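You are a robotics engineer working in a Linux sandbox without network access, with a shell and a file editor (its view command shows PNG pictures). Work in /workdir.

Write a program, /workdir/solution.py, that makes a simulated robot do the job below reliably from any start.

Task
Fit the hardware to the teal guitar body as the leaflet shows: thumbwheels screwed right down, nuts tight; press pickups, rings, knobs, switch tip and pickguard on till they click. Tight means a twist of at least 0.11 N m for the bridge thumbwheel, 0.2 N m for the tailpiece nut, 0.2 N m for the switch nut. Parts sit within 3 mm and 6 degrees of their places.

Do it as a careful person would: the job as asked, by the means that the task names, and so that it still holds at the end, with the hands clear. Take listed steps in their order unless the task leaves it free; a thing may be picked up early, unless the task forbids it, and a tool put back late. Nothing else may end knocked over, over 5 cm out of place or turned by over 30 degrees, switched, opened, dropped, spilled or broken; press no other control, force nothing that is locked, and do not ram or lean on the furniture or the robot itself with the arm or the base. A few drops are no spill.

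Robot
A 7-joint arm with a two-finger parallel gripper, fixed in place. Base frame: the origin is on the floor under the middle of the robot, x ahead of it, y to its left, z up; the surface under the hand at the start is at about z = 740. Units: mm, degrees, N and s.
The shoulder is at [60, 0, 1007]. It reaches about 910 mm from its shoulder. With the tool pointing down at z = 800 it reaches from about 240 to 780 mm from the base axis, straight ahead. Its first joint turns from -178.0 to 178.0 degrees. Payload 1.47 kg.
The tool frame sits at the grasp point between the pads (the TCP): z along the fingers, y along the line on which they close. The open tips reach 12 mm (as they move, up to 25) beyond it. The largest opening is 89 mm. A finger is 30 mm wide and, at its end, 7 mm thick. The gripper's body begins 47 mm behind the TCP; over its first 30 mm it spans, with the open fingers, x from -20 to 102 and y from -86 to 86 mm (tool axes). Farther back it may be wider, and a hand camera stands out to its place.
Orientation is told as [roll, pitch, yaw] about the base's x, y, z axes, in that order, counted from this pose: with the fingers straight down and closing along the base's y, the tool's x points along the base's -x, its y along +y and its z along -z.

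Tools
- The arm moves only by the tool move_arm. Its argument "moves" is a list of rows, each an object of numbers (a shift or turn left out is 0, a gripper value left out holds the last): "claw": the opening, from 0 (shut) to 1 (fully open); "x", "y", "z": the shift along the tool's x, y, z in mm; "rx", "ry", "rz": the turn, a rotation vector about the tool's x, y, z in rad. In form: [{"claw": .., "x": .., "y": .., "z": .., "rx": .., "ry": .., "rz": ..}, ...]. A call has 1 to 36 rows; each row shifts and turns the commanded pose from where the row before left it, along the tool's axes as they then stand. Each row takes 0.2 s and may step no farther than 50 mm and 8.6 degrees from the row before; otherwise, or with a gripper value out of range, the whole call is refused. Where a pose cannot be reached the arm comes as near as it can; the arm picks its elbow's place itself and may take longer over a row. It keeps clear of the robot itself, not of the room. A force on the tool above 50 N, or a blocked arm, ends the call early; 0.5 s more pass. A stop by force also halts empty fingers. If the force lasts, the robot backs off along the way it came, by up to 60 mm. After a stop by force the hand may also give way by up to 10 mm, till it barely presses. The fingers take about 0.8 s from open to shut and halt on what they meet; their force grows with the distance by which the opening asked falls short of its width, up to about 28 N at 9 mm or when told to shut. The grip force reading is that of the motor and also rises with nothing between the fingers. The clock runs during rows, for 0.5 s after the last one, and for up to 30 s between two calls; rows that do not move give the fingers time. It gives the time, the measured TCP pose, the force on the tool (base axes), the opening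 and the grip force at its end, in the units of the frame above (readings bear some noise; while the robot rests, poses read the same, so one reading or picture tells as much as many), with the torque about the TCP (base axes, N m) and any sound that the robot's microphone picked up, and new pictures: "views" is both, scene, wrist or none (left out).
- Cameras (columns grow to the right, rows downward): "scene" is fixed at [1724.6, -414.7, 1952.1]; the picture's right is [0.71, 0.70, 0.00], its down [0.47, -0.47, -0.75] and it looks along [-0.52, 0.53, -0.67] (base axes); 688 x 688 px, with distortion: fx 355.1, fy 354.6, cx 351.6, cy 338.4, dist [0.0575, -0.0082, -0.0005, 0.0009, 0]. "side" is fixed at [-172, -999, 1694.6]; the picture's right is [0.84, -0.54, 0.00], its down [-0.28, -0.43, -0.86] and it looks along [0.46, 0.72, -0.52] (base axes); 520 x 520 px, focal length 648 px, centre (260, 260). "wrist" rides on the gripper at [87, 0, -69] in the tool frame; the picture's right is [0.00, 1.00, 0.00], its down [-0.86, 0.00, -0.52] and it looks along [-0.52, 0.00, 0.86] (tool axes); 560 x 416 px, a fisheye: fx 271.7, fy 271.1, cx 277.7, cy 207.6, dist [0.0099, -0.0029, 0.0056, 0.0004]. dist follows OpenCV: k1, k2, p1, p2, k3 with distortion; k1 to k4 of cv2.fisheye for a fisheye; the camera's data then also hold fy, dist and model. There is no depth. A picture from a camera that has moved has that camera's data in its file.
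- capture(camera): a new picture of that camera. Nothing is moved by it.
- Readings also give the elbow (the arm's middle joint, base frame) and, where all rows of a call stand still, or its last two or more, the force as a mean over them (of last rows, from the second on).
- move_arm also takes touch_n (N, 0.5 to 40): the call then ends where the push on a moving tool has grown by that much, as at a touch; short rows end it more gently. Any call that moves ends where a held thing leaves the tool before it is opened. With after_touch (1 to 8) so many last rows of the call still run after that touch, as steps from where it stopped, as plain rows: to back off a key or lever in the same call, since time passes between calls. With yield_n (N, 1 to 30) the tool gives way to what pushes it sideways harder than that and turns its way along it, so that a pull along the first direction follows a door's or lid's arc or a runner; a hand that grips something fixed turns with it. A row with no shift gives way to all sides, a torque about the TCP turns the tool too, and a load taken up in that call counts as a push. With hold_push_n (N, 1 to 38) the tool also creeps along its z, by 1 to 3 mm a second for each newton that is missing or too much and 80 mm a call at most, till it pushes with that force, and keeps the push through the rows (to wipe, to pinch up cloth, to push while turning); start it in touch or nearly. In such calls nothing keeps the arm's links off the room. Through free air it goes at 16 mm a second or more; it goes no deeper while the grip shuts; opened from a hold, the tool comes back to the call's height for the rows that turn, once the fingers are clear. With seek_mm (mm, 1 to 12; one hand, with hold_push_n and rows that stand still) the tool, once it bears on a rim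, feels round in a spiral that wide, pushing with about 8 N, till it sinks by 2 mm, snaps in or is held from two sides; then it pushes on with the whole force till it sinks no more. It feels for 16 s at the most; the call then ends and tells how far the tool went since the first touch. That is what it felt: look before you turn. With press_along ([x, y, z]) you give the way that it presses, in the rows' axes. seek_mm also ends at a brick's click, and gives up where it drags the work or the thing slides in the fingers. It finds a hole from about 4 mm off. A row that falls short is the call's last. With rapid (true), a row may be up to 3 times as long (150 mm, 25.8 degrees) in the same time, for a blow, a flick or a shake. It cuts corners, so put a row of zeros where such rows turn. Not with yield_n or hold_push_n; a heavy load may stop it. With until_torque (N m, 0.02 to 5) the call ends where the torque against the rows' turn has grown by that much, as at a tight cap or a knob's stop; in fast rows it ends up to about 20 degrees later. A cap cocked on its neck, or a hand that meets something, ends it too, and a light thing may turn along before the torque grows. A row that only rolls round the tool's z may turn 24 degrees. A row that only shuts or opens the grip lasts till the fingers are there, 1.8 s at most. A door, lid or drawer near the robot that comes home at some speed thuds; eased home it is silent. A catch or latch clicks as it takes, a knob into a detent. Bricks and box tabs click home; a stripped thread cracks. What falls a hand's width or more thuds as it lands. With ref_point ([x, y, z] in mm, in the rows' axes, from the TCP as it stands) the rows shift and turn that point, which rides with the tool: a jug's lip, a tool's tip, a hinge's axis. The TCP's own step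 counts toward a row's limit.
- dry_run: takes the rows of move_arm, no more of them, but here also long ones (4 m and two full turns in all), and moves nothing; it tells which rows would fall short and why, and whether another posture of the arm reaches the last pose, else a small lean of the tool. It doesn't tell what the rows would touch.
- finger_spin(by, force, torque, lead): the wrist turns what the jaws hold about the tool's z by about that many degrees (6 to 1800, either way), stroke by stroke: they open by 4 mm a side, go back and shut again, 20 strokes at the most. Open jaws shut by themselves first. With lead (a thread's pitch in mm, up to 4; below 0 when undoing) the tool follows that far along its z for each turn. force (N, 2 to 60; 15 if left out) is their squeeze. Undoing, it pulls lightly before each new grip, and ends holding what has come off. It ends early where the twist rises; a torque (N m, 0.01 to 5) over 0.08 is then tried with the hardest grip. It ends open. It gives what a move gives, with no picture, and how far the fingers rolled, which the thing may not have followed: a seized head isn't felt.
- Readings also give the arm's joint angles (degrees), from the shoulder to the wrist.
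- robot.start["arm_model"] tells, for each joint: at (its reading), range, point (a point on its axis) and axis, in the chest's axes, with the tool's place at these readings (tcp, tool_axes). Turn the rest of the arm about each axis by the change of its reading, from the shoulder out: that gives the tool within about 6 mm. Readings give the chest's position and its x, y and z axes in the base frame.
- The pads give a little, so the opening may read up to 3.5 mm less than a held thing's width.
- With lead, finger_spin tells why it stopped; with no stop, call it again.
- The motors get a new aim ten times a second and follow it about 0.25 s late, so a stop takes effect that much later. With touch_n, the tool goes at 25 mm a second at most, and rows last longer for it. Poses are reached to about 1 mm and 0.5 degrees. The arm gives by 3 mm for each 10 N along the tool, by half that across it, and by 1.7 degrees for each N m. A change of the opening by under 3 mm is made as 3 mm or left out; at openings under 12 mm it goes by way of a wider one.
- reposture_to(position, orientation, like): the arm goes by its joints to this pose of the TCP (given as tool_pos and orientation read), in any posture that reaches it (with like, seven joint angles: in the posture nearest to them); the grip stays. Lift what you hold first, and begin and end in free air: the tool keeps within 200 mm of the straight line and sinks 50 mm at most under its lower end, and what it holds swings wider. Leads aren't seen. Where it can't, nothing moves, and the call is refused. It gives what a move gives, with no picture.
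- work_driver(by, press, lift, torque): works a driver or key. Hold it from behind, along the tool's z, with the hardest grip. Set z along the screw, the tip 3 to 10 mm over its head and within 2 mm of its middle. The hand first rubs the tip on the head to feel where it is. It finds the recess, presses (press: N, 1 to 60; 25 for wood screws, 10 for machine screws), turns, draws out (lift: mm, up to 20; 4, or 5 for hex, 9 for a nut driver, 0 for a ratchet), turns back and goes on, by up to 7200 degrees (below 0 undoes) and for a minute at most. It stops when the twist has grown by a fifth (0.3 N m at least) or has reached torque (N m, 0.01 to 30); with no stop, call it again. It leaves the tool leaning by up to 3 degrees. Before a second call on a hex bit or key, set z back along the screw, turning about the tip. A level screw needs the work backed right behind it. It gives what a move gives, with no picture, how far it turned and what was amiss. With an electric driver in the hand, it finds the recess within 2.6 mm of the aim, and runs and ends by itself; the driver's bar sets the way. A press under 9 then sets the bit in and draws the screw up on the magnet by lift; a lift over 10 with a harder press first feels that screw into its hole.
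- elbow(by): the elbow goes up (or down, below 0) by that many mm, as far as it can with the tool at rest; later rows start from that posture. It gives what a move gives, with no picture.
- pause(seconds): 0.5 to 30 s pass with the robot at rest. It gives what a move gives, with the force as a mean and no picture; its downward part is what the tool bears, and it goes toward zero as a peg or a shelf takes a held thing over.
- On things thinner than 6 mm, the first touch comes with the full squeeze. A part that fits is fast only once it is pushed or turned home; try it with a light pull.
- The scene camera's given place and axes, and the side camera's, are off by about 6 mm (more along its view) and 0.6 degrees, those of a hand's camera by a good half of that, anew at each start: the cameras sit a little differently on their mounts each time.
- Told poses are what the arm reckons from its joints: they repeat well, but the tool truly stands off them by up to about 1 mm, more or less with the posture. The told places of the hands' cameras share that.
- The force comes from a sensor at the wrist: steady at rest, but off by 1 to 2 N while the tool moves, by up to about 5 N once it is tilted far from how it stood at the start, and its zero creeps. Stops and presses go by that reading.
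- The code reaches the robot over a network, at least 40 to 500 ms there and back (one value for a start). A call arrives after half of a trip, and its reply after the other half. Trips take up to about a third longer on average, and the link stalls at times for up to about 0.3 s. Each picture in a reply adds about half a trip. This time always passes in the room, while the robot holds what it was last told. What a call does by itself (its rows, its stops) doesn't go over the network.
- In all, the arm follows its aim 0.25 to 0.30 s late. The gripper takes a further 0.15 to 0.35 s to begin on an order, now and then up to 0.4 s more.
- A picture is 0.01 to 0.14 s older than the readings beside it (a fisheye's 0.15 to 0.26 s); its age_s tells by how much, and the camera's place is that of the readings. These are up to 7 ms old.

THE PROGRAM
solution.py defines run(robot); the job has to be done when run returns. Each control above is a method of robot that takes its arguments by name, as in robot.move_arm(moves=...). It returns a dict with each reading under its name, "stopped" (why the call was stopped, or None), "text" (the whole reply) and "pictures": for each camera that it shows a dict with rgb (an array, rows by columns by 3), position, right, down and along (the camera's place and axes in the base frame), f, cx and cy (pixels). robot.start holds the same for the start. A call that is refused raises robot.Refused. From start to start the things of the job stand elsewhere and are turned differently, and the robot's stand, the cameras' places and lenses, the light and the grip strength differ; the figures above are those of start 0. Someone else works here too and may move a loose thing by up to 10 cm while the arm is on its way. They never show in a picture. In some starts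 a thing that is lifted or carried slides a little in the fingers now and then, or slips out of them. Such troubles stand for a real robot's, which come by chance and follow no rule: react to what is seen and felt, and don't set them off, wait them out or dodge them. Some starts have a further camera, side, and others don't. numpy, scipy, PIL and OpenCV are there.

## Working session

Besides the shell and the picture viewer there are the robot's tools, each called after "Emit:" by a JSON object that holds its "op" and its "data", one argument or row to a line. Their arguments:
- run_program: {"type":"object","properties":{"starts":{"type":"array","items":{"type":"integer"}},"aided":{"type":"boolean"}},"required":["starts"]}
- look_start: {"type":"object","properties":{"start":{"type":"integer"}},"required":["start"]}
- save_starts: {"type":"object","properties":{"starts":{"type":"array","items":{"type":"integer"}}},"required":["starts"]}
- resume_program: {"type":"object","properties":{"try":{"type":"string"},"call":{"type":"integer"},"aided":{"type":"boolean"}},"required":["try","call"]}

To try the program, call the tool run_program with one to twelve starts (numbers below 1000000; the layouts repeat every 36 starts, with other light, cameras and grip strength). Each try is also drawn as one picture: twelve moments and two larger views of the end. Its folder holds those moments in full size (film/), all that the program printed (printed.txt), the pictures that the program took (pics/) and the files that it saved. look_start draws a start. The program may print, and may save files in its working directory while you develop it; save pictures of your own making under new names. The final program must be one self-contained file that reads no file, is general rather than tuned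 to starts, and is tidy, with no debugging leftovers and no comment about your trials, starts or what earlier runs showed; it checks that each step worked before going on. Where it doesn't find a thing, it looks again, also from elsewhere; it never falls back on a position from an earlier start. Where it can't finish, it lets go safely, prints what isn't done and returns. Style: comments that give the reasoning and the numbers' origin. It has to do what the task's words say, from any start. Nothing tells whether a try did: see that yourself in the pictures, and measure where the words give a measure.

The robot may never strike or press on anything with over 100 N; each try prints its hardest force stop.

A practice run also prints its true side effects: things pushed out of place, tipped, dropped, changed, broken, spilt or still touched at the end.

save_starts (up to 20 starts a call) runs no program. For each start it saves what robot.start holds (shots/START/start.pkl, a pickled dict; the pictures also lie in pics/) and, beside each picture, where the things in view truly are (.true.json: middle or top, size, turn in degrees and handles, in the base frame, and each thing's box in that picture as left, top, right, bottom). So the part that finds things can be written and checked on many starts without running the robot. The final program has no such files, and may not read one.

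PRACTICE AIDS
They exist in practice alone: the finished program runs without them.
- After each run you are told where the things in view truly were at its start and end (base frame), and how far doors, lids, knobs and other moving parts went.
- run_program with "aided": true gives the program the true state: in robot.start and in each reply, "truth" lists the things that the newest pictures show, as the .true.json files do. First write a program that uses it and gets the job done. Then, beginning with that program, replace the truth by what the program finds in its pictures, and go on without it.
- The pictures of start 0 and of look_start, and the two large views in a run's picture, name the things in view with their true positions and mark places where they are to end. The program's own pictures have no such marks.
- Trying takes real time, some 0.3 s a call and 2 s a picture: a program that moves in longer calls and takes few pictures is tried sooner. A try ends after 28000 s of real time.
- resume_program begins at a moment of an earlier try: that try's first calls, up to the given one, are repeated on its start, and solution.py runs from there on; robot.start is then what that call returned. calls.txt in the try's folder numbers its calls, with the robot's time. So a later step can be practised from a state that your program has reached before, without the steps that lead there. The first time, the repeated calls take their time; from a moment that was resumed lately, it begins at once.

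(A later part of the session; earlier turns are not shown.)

```bash
cd /workdir; for d in runs/014_*; do echo == $d; cat $d/log.txt | sed 's/  */ /g' | cut -c1-130 | head -5; done; du -sh runs
```

```text
== runs/014_start103
body [613.49 74.66 784.01 0.02 0.29 0.2 ] 0.7581042084018631 mount [ 86.82 0.22 -64.28 -31.64 -0.15 90.01]
Traceback (most recent call last):
 File "solution.py", line 10, in run
 a.tag='survey'; a.orbit(np.array((x,B[1,3]+s*330,745.)),215)
 ~~~~~~~^^^^^^^^^^^^^^^^^^^^^^^^^^^^^^^^^^^^^
== runs/014_start123
body [657.06 -10.41 784.01 0.17 0.09 -2.44] 0.7970805292068004 mount [ 83.14 1.07 -67.68 -31.31 0.33 89.96]
['guitar body', 'guitar bridge', 'tailpiece', 'control plate', 'bridge thumbwheel', 'bridge thumbwheel', 'tailpiece nut', 'tailpie
Traceback (most recent call last):
 File "solution.py", line 20, in run
 a.tag=(t['name'],tuple(t['centre'])); a.orbit(np.array(t['centre'],float)+np.r_[np.random.randn(2)*3,0])
== runs/014_start37
body [613.66 -74.44 783.99 -0.02 0.33 0.11] 0.7735557183070961 mount [ 90.26 -0.28 -75.18 -31.44 0.21 89.99]
Traceback (most recent call last):
 File "solution.py", line 10, in run
 a.tag='survey'; a.orbit(np.array((x,B[1,3]+s*330,745.)),215)
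 ~~~~~~~^^^^^^^^^^^^^^^^^^^^^^^^^^^^^^^^^^^^^
== runs/014_start41
body [663.88 -23.56 784.02 0. 0.11 0.05] 0.7627818797233086 mount [ 84.41 0.16 -64.41 -31.14 -0.05 90.02]
['guitar body', 'guitar bridge', 'tailpiece', 'control plate', 'bridge thumbwheel', 'bridge thumbwheel', 'tailpiece nut', 'tailpie
Traceback (most recent call last):
 File "solution.py", line 20, in run
 a.tag=(t['name'],tuple(t['centre'])); a.orbit(np.array(t['centre'],float)+np.r_[np.random.randn(2)*3,0])
== runs/014_start43
body [664.04 -73.98 784. 0.23 0.3 0.06] 0.6568438812949416 mount [ 85.27 0.58 -68.97 -30.76 0.08 89.99]
Traceback (most recent call last):
 File "solution.py", line 10, in run
 a.tag='survey'; a.orbit(np.array((x,B[1,3]+s*330,745.)),215)
 ~~~~~~~^^^^^^^^^^^^^^^^^^^^^^^^^^^^^^^^^^^^^
== runs/014_start46
body [614.86 -18.2 783.99 0.14 0.11 1.58] 0.7764133263641521 mount [ 89.6 -0.48 -72.13 -31.49 0.16 89.98]
['guitar body', 'guitar bridge', 'tailpiece', 'control plate', 'bridge thumbwheel', 'bridge thumbwheel', 'tailpiece nut', 'tailpie
Traceback (most recent call last):
 File "solution.py", line 20, in run
 a.tag=(t['name'],tuple(t['centre'])); a.orbit(np.array(t['centre'],float)+np.r_[np.random.randn(2)*3,0])
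== runs/014_start56
body [621.35 -20.44 783.99 0.2 0.16 -0.12] 0.7100419176052706 mount [ 88.24 0.83 -71.87 -31.15 0.59 89.99]
['guitar body', 'guitar bridge', 'tailpiece', 'control plate', 'bridge thumbwheel', 'bridge thumbwheel', 'tailpiece nut', 'tailpie
Traceback (most recent call last):
 File "solution.py", line 20, in run
 a.tag=(t['name'],tuple(t['centre'])); a.orbit(np.array(t['centre'],float)+np.r_[np.random.randn(2)*3,0])
== runs/014_start65
body [614.91 76.28 784. 0.2 0.13 0.18] 0.7936432578593786 mount [ 89.4 -1.09 -69.26 -31.4 0.08 89.97]
Traceback (most recent call last):
 File "solution.py", line 10, in run
 a.tag='survey'; a.orbit(np.array((x,B[1,3]+s*330,745.)),215)
 ~~~~~~~^^^^^^^^^^^^^^^^^^^^^^^^^^^^^^^^^^^^^
== runs/014_start69
body [614.12 -73.88 784.01 0.05 0.19 -0.03] 0.7406556512741461 mount [ 85.48 -0.75 -67.91 -31.01 0.22 90.06]
Traceback (most recent call last):
 File "solution.py", line 10, in run
 a.tag='survey'; a.orbit(np.array((x,B[1,3]+s*330,745.)),215)
 ~~~~~~~^^^^^^^^^^^^^^^^^^^^^^^^^^^^^^^^^^^^^
== runs/014_start74
body [614.02 26.31 784.01 0.15 0.14 -0.25] 0.7719787969972857 mount [ 83.6 -1.38 -64.43 -30.99 -0.04 89.99]
['guitar body', 'guitar bridge', 'tailpiece', 'control plate', 'bridge thumbwheel', 'bridge thumbwheel', 'tailpiece nut', 'tailpie
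Traceback (most recent call last):
 File "solution.py", line 20, in run
 a.tag=(t['name'],tuple(t['centre'])); a.orbit(np.array(t['centre'],float)+np.r_[np.random.randn(2)*3,0])
== runs/014_start85
body [664.91 -73.62 784. 0.14 0.09 0.38] 0.7963613287921625 mount [ 91.04 -0.58 -69.78 -31.49 -0.08 89.98]
Traceback (most recent call last):
 File "solution.py", line 10, in run
 a.tag='survey'; a.orbit(np.array((x,B[1,3]+s*330,745.)),215)
 ~~~~~~~^^^^^^^^^^^^^^^^^^^^^^^^^^^^^^^^^^^^^
== runs/014_start99
body [615.09 -24.52 783.99 0.1 0.08 0.01] 0.7238798529529774 mount [ 85.58 -2.92 -72.18 -31.23 -0.08 90.03]
['guitar body', 'guitar bridge', 'tailpiece', 'control plate', 'bridge thumbwheel', 'bridge thumbwheel', 'tailpiece nut', 'tailpie
Traceback (most recent call last):
 File "solution.py", line 20, in run
 a.tag=(t['name'],tuple(t['centre'])); a.orbit(np.array(t['centre'],float)+np.r_[np.random.randn(2)*3,0])
737M	runs
```

```bash
cd /workdir; for d in runs/014_*; do tail -1 $d/log.txt; done | sort | uniq -c; tail -12 runs/014_start65/log.txt | cut -c1-160; tail -3 runs/014_start65/calls.txt
```

```text
     12 p5_arm.Trouble: a pose is out of reach
  File "/workdir/dev/p5_arm.py", line 182, in orbit
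    self.travel(T @ pose(R=turn(Z, rolls[0])))
    ~~~~~~~~~~~^^^^^^^^^^^^^^^^^^^^^^^^^^^^^^^
  File "/workdir/dev/p5_arm.py", line 158, in travel
    self.swing(T)
    ~~~~~~~~~~^^^
  File "/workdir/dev/p5_arm.py", line 140, in swing
    start, end = self.raised(self.T, floor), self.raised(T, floor)
                                             ~~~~~~~~~~~^^^^^^^^^^
  File "/workdir/dev/p5_arm.py", line 134, in raised
    raise Trouble("a pose is out of reach")
p5_arm.Trouble: a pose is out of reach
15 21.5 s capture
16 24.1 s move_arm
17 24.4 s capture
```

```bash
cd /workdir; ls; ls dev; wc -l dev/*.py; ls runs | tail -40
```

```text
dev
pics
runs
shots
solution.py
start0
v
__pycache__
cam.py
core0.py
dbg.py
exp2.py
lab.py
p1_geom.py
p2_shape.py
p3_pic.py
p4_parts.py
p5_arm.py
p6_grasp.py
   35 dev/cam.py
   75 dev/core0.py
   68 dev/dbg.py
   72 dev/exp2.py
   81 dev/lab.py
   63 dev/p1_geom.py
   89 dev/p2_shape.py
  143 dev/p3_pic.py
   53 dev/p4_parts.py
  193 dev/p5_arm.py
   85 dev/p6_grasp.py
  957 total
003_start3
004_start0
005_start8
006_start8
007_start2
007_start7
008_start0
009_start0
010_start0
011_start0
011_start1
011_start2
011_start3
012_start0
012_start108
012_start144
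012_start180
012_start36
012_start72
013_start0
013_start108
013_start144
013_start180
013_start216
013_start36
013_start72
014_start103
014_start123
014_start37
014_start41
014_start43
014_start46
014_start56
014_start65
014_start69
014_start74
014_start85
014_start99
```

```bash
cd /workdir/dev; cat p1_geom.py p2_shape.py p3_pic.py
```

```text
import functools

import numpy as np
import cv2
from scipy import ndimage
from scipy.spatial import ConvexHull
from scipy.spatial.transform import Rotation

X, Y, Z = np.eye(3)


def turn(axis, degrees):
    """Rotation matrix about a unit axis."""
    return cv2.Rodrigues(np.radians(degrees) * np.asarray(axis, float))[0]


def rotvec(R):
    return Rotation.from_matrix(R).as_rotvec()


def pose(p=(0, 0, 0), R=np.eye(3)):
    T = np.eye(4)
    T[:3, :3], T[:3, 3] = R, p
    return T


def inv(T):
    return pose(-T[:3, :3].T @ T[:3, 3], T[:3, :3].T)


def apply(T, points):
    return np.asarray(points, float) @ T[:3, :3].T + T[:3, 3]


def shifted(T, by):
    """The pose moved by a vector of the base frame."""
    return pose(T[:3, 3] + by, T[:3, :3])


def unit(v):
    return v / np.maximum(np.linalg.norm(v, axis=-1, keepdims=True), 1e-9)


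def angle(a, b):
    return float(np.degrees(np.arccos(np.clip(unit(a) @ unit(b), -1, 1))))


def align(a, b):
    """The smallest rotation that takes direction a to direction b."""
    axis = np.cross(a, b)
    if np.linalg.norm(axis) < 1e-6:
        axis = np.cross(a, X if abs(a[0]) < 0.7 else Y)
    return turn(unit(axis), angle(a, b))


def nudged(T, step):
    """The pose shifted by step[:3] and turned about its own origin by step[3:] (rad)."""
    return pose(T[:3, 3] + step[:3], cv2.Rodrigues(np.array(step[3:6], float))[0] @ T[:3, :3])


def gap(A, B):
    """Distance (mm) and angle (degrees) between two poses."""
    return np.linalg.norm(A[:3, 3] - B[:3, 3]), np.degrees(np.linalg.norm(rotvec(A[:3, :3].T @ B[:3, :3])))
from p1_geom import *


def ring_of(radius, z, at=(0, 0), n=32):
    a = np.arange(n) * 2 * np.pi / n
    return np.c_[at[0] + radius * np.cos(a), at[1] + radius * np.sin(a), np.full(n, z)]


def rect(w, l, z, at=(0, 0), cut=0.0):
    """Corners of a w by l rectangle at height z; `cut` chamfers them."""
    a, b = w / 2, l / 2
    half = [(a, cut - b), (a, b - cut), (a - cut, b), (cut - a, b)] if cut else [(a, -b), (a, b)]
    xy = np.r_[half, -np.array(half)] + at
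    return np.c_[xy, np.full(len(xy), z)]


def block(w, l, z0, z1, at=(0, 0), cut=0.0):
    return np.r_[rect(w, l, z0, at, cut), rect(w, l, z1, at, cut)]


def rod(diameter, z0, z1, at=(0, 0)):
    return np.r_[ring_of(diameter / 2, z0, at), ring_of(diameter / 2, z1, at)]


class Solid:
    """A convex piece, kept as its corners, face planes and edges."""

    def __init__(self, corners):
        hull = ConvexHull(corners)
        self.corners = corners[hull.vertices]
        self.planes = np.unique(hull.equations.round(5), axis=0)
        self.middle = (corners.min(0) + corners.max(0)) / 2
        self.radius = np.linalg.norm(corners - self.middle, axis=1).max()
        self.edges = []
        normals = hull.equations[:, :3]
        for i, (face, neighbours) in enumerate(zip(hull.simplices, hull.neighbors)):
            for k, j in enumerate(neighbours):
                if j > i and normals[i] @ normals[j] < 0.9999:
                    a, b = corners[np.delete(face, k)]
                    self.edges.append((a, b, normals[i], normals[j]))

    def depth(self, points):
        """How far points lie inside (below 0: about that far outside)."""
        return -(points @ self.planes[:, :3].T + self.planes[:, 3]).max(-1)

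    def hides(self, points, eye, margin=-0.15):
        """Whether the piece, grown by `margin`, lies between the points and the eye."""
        rays = eye - points
        t = np.clip(((self.middle - points) * rays).sum(1) / (rays * rays).sum(1), 0, 1)
        near = np.linalg.norm(points + t[:, None] * rays - self.middle, axis=1) < self.radius + 2 * abs(margin)
        height = points[near] @ self.planes[:, :3].T + self.planes[:, 3] - margin
        rate = rays[near] @ self.planes[:, :3].T
        cross = -height / np.where(np.abs(rate) < 1e-9, 1e-9, rate)
        enter = np.where(rate < -1e-9, cross, 0).max(1)
        leave = np.where(rate < -1e-9, 1, cross).min(1)
        near[near] = np.maximum(enter, 0) < np.minimum(leave, 1)
        return near


class Shape:
    """A rigid thing: convex pieces, and outlines drawn on its faces (holes, dots, rims)."""

    def __init__(self, pieces=(), marks=(), step=2.0):
        self.solids = [Solid(np.asarray(p, float)) for p in pieces]
        edges = [e + (e[2] @ e[3] < 0.85,) for s in self.solids for e in s.edges]
        for line, normal in marks:
            edges += [(a, b, normal, normal, True) for a, b in zip(line, np.roll(line, -1, 0))]
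        rows = []
        for a, b, n1, n2, sharp in edges:
            length = np.linalg.norm(b - a)
            count = max(1, round(length / step))
            for k in range(count):
                rows.append(np.r_[a + (b - a) * (k + 0.5) / count, (b - a) / count, n1, n2, sharp])
        rows = np.array(rows)
        self.points, self.spans, self.side1, self.side2 = np.split(rows[:, :12], 4, axis=1)
        self.sharp = rows[:, 12] > 0

    def hides(self, points, eye, margin=-0.15):
        hidden = np.zeros(len(points), bool)
        for solid in self.solids:
            hidden |= solid.hides(points, eye, margin)
        return hidden

    def seen_from(self, eye):
        """Indices of the edge samples that show: creases, marks and the silhouette."""
        rays = unit(eye - self.points)
        f1, f2 = (rays * self.side1).sum(1), (rays * self.side2).sum(1)
        index = np.flatnonzero(np.where(self.sharp, np.maximum(f1, f2) > 0.1, f1 * f2 < 0))
        return index[~self.hides(self.points[index], eye)]
from p2_shape import *

# The wrist camera on the tool, as the robot tells it: 31.14 degrees in from the tool's z.
MOUNT = pose((86.66, 0, -69.38), turn(Y, -31.14) @ np.c_[Y, -X, Z])


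def finger_reach(width):
    """How far the tips lie beyond the TCP: they swing on 55 mm links, from 12 (open) to 25 mm."""
    return np.sqrt(55 ** 2 - (width / 2 - 8.5) ** 2) - 29.85


@functools.lru_cache(None)
def finger_shape(width):
    """Both fingers in the tool frame: a 30 by 7 mm plate, a rib behind it, and the links above."""
    tip, pieces = finger_reach(width), []
    for side in (1, -1):
        inner = side * width / 2
        pieces += [block(30, 7, tip - 40, tip, (0, inner + side * 3.5)),
                   block(20, 13, tip - 40, tip - 16, (0, inner + side * 6.5)),
                   np.r_[rect(34, 20, tip - 36, (0, inner + side * 16)), rect(40, 66, -60, (0, side * 47))]]
    return Shape(pieces, step=1000)


class Eye:
    """Where the wrist camera truly sits on the tool."""

    def __init__(self):
        self.mount = MOUNT.copy()


class Picture:
    def __init__(self, data, width, eye):
        told = pose(data["position"], Rotation.from_matrix(np.c_[data["right"], data["down"], data["along"]]).as_matrix())
        self.tool = told @ inv(MOUNT)
        self.eye, self.width, self.rgb = eye, width, data["rgb"]
        self.focal = np.array([data["f"], data["fy"]])
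        self.centre = np.array([data["cx"], data["cy"]])
        self.dist = data["dist"]
        self.soft = cv2.GaussianBlur(np.sqrt(self.rgb.astype(np.float32) + 6), (0, 0), 0.6)

    @property
    def camera(self):
        return self.tool @ self.eye.mount

    def project(self, points):
        q = apply(inv(self.camera), points)
        r = np.maximum(np.hypot(q[..., 0], q[..., 1]), 1e-9)
        t = np.arctan2(r, q[..., 2])
        k, t2 = self.dist, t * t
        bent = t * (1 + t2 * (k[0] + t2 * (k[1] + t2 * (k[2] + t2 * k[3]))))
        return self.centre + self.focal * q[..., :2] * (bent / r)[..., None]

    def rays(self, pixels):
        xy = (np.asarray(pixels, float) - self.centre) / self.focal
        bent = np.maximum(np.hypot(xy[..., 0], xy[..., 1]), 1e-9)
        t, k = bent, self.dist
        for _ in range(6):
            t2 = t * t
            t = bent / (1 + t2 * (k[0] + t2 * (k[1] + t2 * (k[2] + t2 * k[3]))))
        return np.concatenate([xy * (np.sin(t) / bent)[..., None], np.cos(t)[..., None]], -1) @ self.camera[:3, :3].T

    def sample(self, image, pixels):
        flat = pixels.reshape(-1, 2).astype(np.float32)
        count = len(flat)
        flat = np.resize(flat, (count // 1024 + 1, 1024, 2))
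        out = cv2.remap(image, flat, None, cv2.INTER_LINEAR, borderMode=cv2.BORDER_REPLICATE)
        return out.reshape((-1,) + image.shape[2:])[:count].reshape(pixels.shape[:-1] + image.shape[2:])

    def clear(self, points, pixels):
        """Whether points lie in the frame and are not behind the hand."""
        u, v = pixels[..., 0], pixels[..., 1]
        ok = (u > 6) & (u < 553) & (v > 6) & (v < 360) & (np.hypot(u - 278, v - 208) < 285)
        ok[ok] = ~finger_shape(round(self.width)).hides(apply(inv(self.tool), points[ok]), self.eye.mount[:3, 3], 0.6)
        return ok


def edge_terms(pic, shape, T, reach, others=()):
    """Looks for each visible model edge along its normal, up to `reach` px away."""
    eye = pic.camera[:3, 3]
    index = shape.seen_from(apply(inv(T), eye))
    points, spans = apply(T, shape.points[index]), shape.spans[index] @ T[:3, :3].T
    pixels = pic.project(points)
    keep = pic.clear(points, pixels)
    for other, where in others:
        keep[keep] = ~other.hides(apply(inv(where), points[keep]), apply(inv(where), eye))
    points, spans, pixels, index = points[keep], spans[keep], pixels[keep], index[keep]
    if len(points) == 0:
        return None
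    slope = (pic.project(points[:, None] + 0.1 * np.eye(3)) - pixels[:, None]) / 0.1
    along = np.einsum("ni,nij->nj", spans, slope)
    length = np.linalg.norm(along, axis=1)
    normal = unit(along)[:, ::-1] * (1, -1)
    offsets = np.arange(-reach - 1.5, reach + 1.51, 0.5)
    smear = unit(along) * np.clip(length, 2, 6)[:, None]
    grid = (pixels[:, None, None] + offsets[None, :, None, None] * normal[:, None, None]
            + np.array([-0.4, 0, 0.4])[None, None, :, None] * smear[:, None, None])
    profile = pic.sample(pic.soft, grid).mean(2)
    step = profile[:, 3:] - profile[:, :-3]
    strength = np.linalg.norm(step, axis=2) / 1.5
    offsets = offsets[:-3] + 0.75
    mid = strength[:, 1:-1]
    peak = (mid >= strength[:, :-2]) & (mid > strength[:, 2:])
    merit = peak * mid / (mid + 1.0) * np.exp(-0.5 * (offsets[1:-1] / (0.7 * reach)) ** 2)
    best = merit.argmax(1) + 1
    rows = np.arange(len(best))
    a, b, c = (strength[rows, best + k] for k in (-1, 0, 1))
    miss = offsets[best] + 0.25 * np.clip((a - c) / np.minimum(a - 2 * b + c, -1e-6), -2, 2)
    found = (merit.max(1) > 0) * b * b / (b * b + 0.35 ** 2)
    return dict(points=points, pull=np.einsum("nij,nj->ni", slope, normal), miss=miss, found=found,
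                size=np.minimum(length, 5) / 3, pixels=pixels, normal=normal, index=index)


def fit(pics, shape, T, reaches=(6, 4, 3, 2, 2), sigma=(20, 20, 20, 20, 20, 20), others=(), eye=None, prior=None):
    """Gauss-Newton fit of a pose to the edges in the pictures."""
    prior = T if prior is None else prior
    stiff = 1 / (np.array(sigma, float) * np.r_[1, 1, 1, np.radians([1, 1, 1])]) ** 2
    for reach in reaches:
        rows, miss, weight, size = [], [], [], []
        for pic in pics:
            e = edge_terms(pic, shape, T, reach, others)
            if e is None:
                continue
            row = np.c_[e["pull"], np.cross(e["points"] - T[:3, 3], e["pull"])]
            if eye:
                R = pic.tool[:3, :3]
                row = np.c_[row, -e["pull"] @ R, -np.cross(e["points"] - pic.camera[:3, 3], e["pull"]) @ R]
            rows.append(row), miss.append(e["miss"]), weight.append(e["found"]), size.append(e["size"])
        if not rows:
            return T, 0.0
        J, miss, weight, size = (np.concatenate(a) for a in (rows, miss, weight, size))
        hold = np.r_[stiff, [1 / 4.0 ** 2] * 3, [1 / np.radians(0.5) ** 2] * 3][:J.shape[1]]
        back = np.r_[prior[:3, 3] - T[:3, 3], rotvec(prior[:3, :3] @ T[:3, :3].T)]
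        if eye:
            back = np.r_[back, MOUNT[:3, 3] - eye.mount[:3, 3], rotvec(MOUNT[:3, :3] @ eye.mount[:3, :3].T)]
        step = np.zeros(J.shape[1])
        for scale in (0.6, 0.45, 0.3, 0.3):
            w = weight * size / (1 + ((miss - J @ step) / (scale * reach)) ** 2) ** 2
            step = np.linalg.solve((J.T * w) @ J + np.diag(hold), (J.T * w) @ miss + hold * back)
        T = nudged(T, step[:6])
        if eye:
            eye.mount = nudged(eye.mount, step[6:])
    quality = (weight * size * np.exp(-0.5 * ((miss - J @ step) / 0.8) ** 2)).sum() / size.sum()
    return T, quality
```

```bash
cd /workdir/dev; cat p4_parts.py p5_arm.py
```

```text
from p3_pic import *


def disc(diameter, z, at=(0, 0), facing=1):
    """A round mark (a hole, dot or cap) on a face that looks up (1) or down (-1)."""
    return ring_of(diameter / 2, z, at, 16), facing * Z


def bores(diameter, top, places=((0, 0),), bottom=0):
    return [disc(diameter, z, at, facing) for at in places for z, facing in ((top, 1), (bottom, -1))]


def pickup(width, height, rows):
    body = np.r_[block(70, width, 0, height - 3, cut=3), rect(64, width - 6, height, cut=1.5)]
    return Shape([body], [disc(5, height, (x, y)) for x in range(-25, 26, 10) for y in rows])


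POSTS = [(-37, 73), (37, 73)]
STUDS = [(-41, 123), (41, 123)]
POTS = [(-94, 117), (-94, 77), (-94, 37)]
SWITCH = (-94, -15)
SOCKETS = [(-79, -69), (-79, -117)]
CAVITIES = [(25, 39), (-32, 19), (-89, 39)]
GUARD = np.array([(-44.5, 16), (-29, 22.5), (35, 18.5), (41, 10), (41, -16.5), (36, -21), (-35.5, -20.5), (-44, 9)])

BODY = Shape(
    [rod(d, 0, h, at) for at in POSTS for d, h in ((5, 22), (10.5, 3))]
    + [rod(d, 0, h, at) for at in STUDS for d, h in ((6, 22), (14, 2.5))]
    + [rod(d, 0, h, at) for at in POTS for d, h in ((5.7, 17.5), (8.4, 5))]
    + [rod(d, 0, h, SWITCH) for d, h in ((9, 11), (6.5, 15), (4, 26))]
    + [rod(12.7, 0, 8.3, at) for at in SOCKETS],
    [(rect(71, w, 0, (0, y)), Z) for y, w in CAVITIES] + [disc(8.5, 8.3, at) for at in SOCKETS]
    + [disc(4, -11.5, (x, y)) for x in (-16, 16) for y in (-146, -181)])

SHAPES = {
    "thumbwheel": Shape([rod(22, 0, 8)], bores(5, 8)),
    "tailpiece nut": Shape([rod(14, 0, 4), rod(25, 4, 13)], bores(6, 13)),
    "switch nut": Shape([rod(26, 0, 9)], bores(10.3, 9)),
    "knob": Shape([np.r_[rod(22.4, 0, 15), ring_of(9.65, 18)]], [disc(14.1, 18), disc(7, 0, facing=-1)]),
    "switch tip": Shape([np.r_[rod(12, 0, 16), ring_of(3.5, 20)]], [disc(6, 0, facing=-1)]),
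    "tailpiece": Shape([block(104, 20, 0, 7), np.r_[block(52, 20, 7, 13), rect(45.3, 13.2, 16.3)]],
                       bores(8, 7, [(-41, 0), (41, 0)])),
    "bridge": Shape([block(88, 14, 0, 11.5)] + [block(7.6, 5.8, 11.5, 13.3, (x, 0)) for x in range(-25, 26, 10)],
                    bores(6.2, 11.5, [(-37, 0), (37, 0)])),
    "bridge pickup": pickup(38, 27.5, (-9, 9)),
    "middle pickup": pickup(18, 27, (0,)),
    "neck pickup": pickup(38, 27.5, (-9, 9)),
    "ring": Shape([block(82.3, 5.5, 0, 8, (0, y)) for y in (-22.4, 22.4)]
                  + [block(5.5, 50.3, 0, 8, (x, 0)) for x in (-38.4, 38.4)]),
    "control plate": Shape([block(172, 32, 0, 3)], bores(10.4, 3, [(x, 0) for x in (68, 28, -12, -64)])),
    "pickguard": Shape([np.array([(x, y, z) for x, y in GUARD for z in (0, 3)])],
                       [disc(4.5, 3, (x, 0)) for x in (-24, 24)]),
}
from p4_parts import *

DOWN = np.diag([-1.0, 1.0, -1.0])   # the tool's axes at orientation (0, 0, 0)
WIDEST = 89.0
HAND = np.r_[rect(122, 172, -47, (41, 0)), rect(170, 172, -80, (40, 0)), rect(110, 110, -260)]
CRUISE = 835.0


class Trouble(Exception):
    """A step that did not work."""


def tool_axes(yaw, tilt=0.0):
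    """Fingers down, turned by yaw; a tilt above 0 raises the camera's side."""
    return turn(Z, yaw) @ DOWN @ turn(Y, tilt)


class Arm:
    def __init__(self, robot):
        self.robot, self.last, self.eye = robot, robot.start, Eye()
        model, chest = robot.start["arm_model"], np.array(robot.start["chest position"])
        self.points, self.axes = np.array(model["point"]) + chest, unit(np.array(model["axis"], float))
        self.rest, self.limits = np.array(model["at"]), np.array(model["range"])
        self.rest_pose = pose(model["tcp"] + chest, Rotation.from_matrix(np.array(model["tool_axes"]).T).as_matrix())
        self.offsets = []
        self.load = np.zeros((0, 3))   # corners of the held part, in the tool frame

    def forward(self, q):
        R, t, points, axes = np.eye(3), np.zeros(3), [], []
        for point, axis, change in zip(self.points, self.axes, q - self.rest):
            points.append(R @ point + t), axes.append(R @ axis)
            step = turn(axis, change)
            t, R = t + R @ (point - step @ point), R @ step
        return pose(t, R) @ self.rest_pose, np.array(points), np.array(axes)

    def posture(self, T, seed=None):
        """Elbow-up joint angles for a tool pose, or None."""
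        wrist = T[:3, 3] - 247 * T[:3, 2] - self.points[1]
        if np.linalg.norm(wrist) > 790:
            return None
        if seed is None:
            q = np.array([np.degrees(np.arctan2(wrist[1], wrist[0])), 20, 0, 90, 0, 70, 0.0])
            now = self.forward(q)[0]
            now = align(now[:3, 2], T[:3, 2]) @ now[:3, :3]
            q[6] = np.degrees(np.arctan2(T[:3, 0] @ now[:, 1], T[:3, 0] @ now[:, 0]))
        else:
            q = seed.copy()
        share = np.array([1, 1, 0.3, 1, 1, 1, 1])
        for _ in range(40):
            now, points, axes = self.forward(q)
            error = np.r_[T[:3, 3] - now[:3, 3], 300 * cv2.Rodrigues(T[:3, :3] @ now[:3, :3].T)[0][:, 0]]
            if np.linalg.norm(error) < 0.2:
                if seed is None:
                    q[6] = (q[6] + 180) % 360 - 180
                return q if np.all((q > self.limits[:, 0] + 3) & (q < self.limits[:, 1] - 3)) else None
            J = np.r_[np.cross(axes, now[:3, 3] - points).T, 300 * axes.T] * share
            step = np.degrees(share * (J.T @ np.linalg.solve(J @ J.T + 100 * np.eye(6), error)))
            q = q + step * min(1, 15 / np.abs(step).max())
            q[3] = max(q[3], 12)
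        return None

    @property
    def told(self):
        R = Rotation.from_euler("xyz", self.last["orientation"], degrees=True).as_matrix()
        return pose(self.last["tool_pos"], R @ DOWN)

    @property
    def T(self):
        """The tool's pose, in the frame that the camera's readings use."""
        return nudged(self.told, np.mean(self.offsets, 0)) if self.offsets else self.told

    @property
    def q(self):
        return np.array(self.last["joint angles"])

    @property
    def width(self):
        return self.last["grip_width"]

    @property
    def force(self):
        return np.array(self.last.get("mean force", self.last["force"]))

    def call(self, name, **arguments):
        self.last = getattr(self.robot, name)(**arguments)
        return self.last

    def look(self):
        pic = Picture(self.robot.capture(camera="wrist")["pictures"]["wrist"], self.width, self.eye)
        told = self.told
        self.offsets.append(np.r_[pic.tool[:3, 3] - told[:3, 3], rotvec(pic.tool[:3, :3] @ told[:3, :3].T)])
        return pic

    def rows(self, start, end, step):
        spin, shift = rotvec(start[:3, :3].T @ end[:3, :3]), end[:3, 3] - start[:3, 3]
        count = int(max(1, np.ceil(np.linalg.norm(shift) / step), np.ceil(np.degrees(np.linalg.norm(spin)) / 8)))
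        return [dict(zip(("x", "y", "z", "rx", "ry", "rz"),
                         map(float, np.r_[shift @ start[:3, :3] @ cv2.Rodrigues(spin * k / count)[0], spin] / count)))
                for k in range(count)]

    def move(self, *targets, step=40.0, still=2, **options):
        """Straight lines through the targets; returns why the call was stopped, or None."""
        rows, start = [], self.T
        for target in targets:
            rows += self.rows(start, target, step)
            start = target
        rows += [{}] * still
        for first in range(0, len(rows), 36):
            if self.call("move_arm", moves=rows[first:first + 36], **options)["stopped"]:
                break
        return self.last["stopped"]

    def shift(self, by, **options):
        return self.move(shifted(self.T, by), **options)

    def grip(self, width):
        self.call("move_arm", moves=[{"claw": float(np.clip(width / WIDEST, 0, 1))}, {}, {}, {}])

    def lowest(self, T):
        """Height of the lowest corner of the hand and of what it holds."""
        tips = rect(30, self.width + 14, finger_reach(self.width))
        return apply(T, np.r_[tips, HAND, self.load])[:, 2].min()

    def raised(self, T, floor):
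        """A reachable pose over T with all of the hand above the floor; far out it lies nearer to the base."""
        rise = floor - self.lowest(T)
        if rise <= 0:
            return T
        inward = -unit((T[:3, 3] - self.points[0]) * (1, 1, 0))
        for back in range(0, 161, 20):
            high = shifted(T, rise * Z + back * inward)
            if self.posture(high) is not None:
                return high
        raise Trouble("a pose is out of reach")

    def swing(self, T):
        """Goes to T by the joints, rising first by as much as that path sags."""
        floor = CRUISE
        for _ in range(4):
            start, end = self.raised(self.T, floor), self.raised(T, floor)
            first, last = self.posture(start, self.q), self.posture(end)
            if last is None:
                raise Trouble("a pose is out of reach")
            path = np.linspace(self.q if first is None else first, last, 12)
            sag = CRUISE - min(self.lowest(self.forward(q)[0]) for q in path)
            if sag < 4:
                break
            floor += sag + 2
        if gap(start, self.T)[0] > 4:
            self.move(start, still=0)
        told = nudged(end, -np.mean(self.offsets, 0)) if self.offsets else end
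        angles = Rotation.from_matrix(told[:3, :3] @ DOWN).as_euler("xyz", degrees=True)
        self.call("reposture_to", position=told[:3, 3].tolist(), orientation=angles.tolist(), like=last.tolist())

    def travel(self, T):
        """Up, across by the joints, and down to T."""
        try:
            self.swing(T)
        except self.robot.Refused:
            middle = (self.T[:3, 3] + T[:3, 3]) / 2
            azimuth = np.degrees(np.arctan2(middle[1], middle[0] - self.points[0, 0]))
            self.swing(pose(self.points[0] + turn(Z, azimuth) @ (450, 0, -70), tool_axes(azimuth + 180)))
            self.swing(T)
        if gap(T, self.T)[0] > 3:
            self.move(T)

    def roll(self, degrees):
        count = int(abs(degrees) // 23) + 1
        self.call("move_arm", moves=[{"rz": float(np.radians(degrees) / count)}] * count + [{}] * 2)

    def orbit(self, point, back=95.0, rolls=(-120, 0, 120)):
        """Pictures of a point from all round: only the wrist rolls, which carries the camera in a circle."""
        azimuth = np.degrees(np.arctan2(point[1], point[0] - self.points[0, 0]))
        rolls = sorted(rolls, reverse=bool(self.q[6] > 0))
        for lean in range(0, 61, 8):
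            R = tool_axes(azimuth + 180, -lean)
            T = pose(point - back * R[:, 2], R)
            T = T @ pose(-max(0, CRUISE - 10 - self.lowest(T)) / -R[2, 2] * Z)
            q = self.posture(T)
            if q is not None and q[3] > 30:
                break
        self.travel(T @ pose(R=turn(Z, rolls[0])))
        pics = []
        for change in np.diff(rolls, prepend=rolls[0]):
            self.roll(change)
            pics.append(self.look())
        return pics


def viewpoint(point, yaw, distance, tilt=0.0, low=0.0):
    """The tool pose that has the point at this distance, `low` degrees under the picture's middle."""
    R = tool_axes(yaw, tilt)
    return pose(point - R @ (MOUNT[:3, 3] + distance * turn(Y, -low) @ MOUNT[:3, 2]), R)
```

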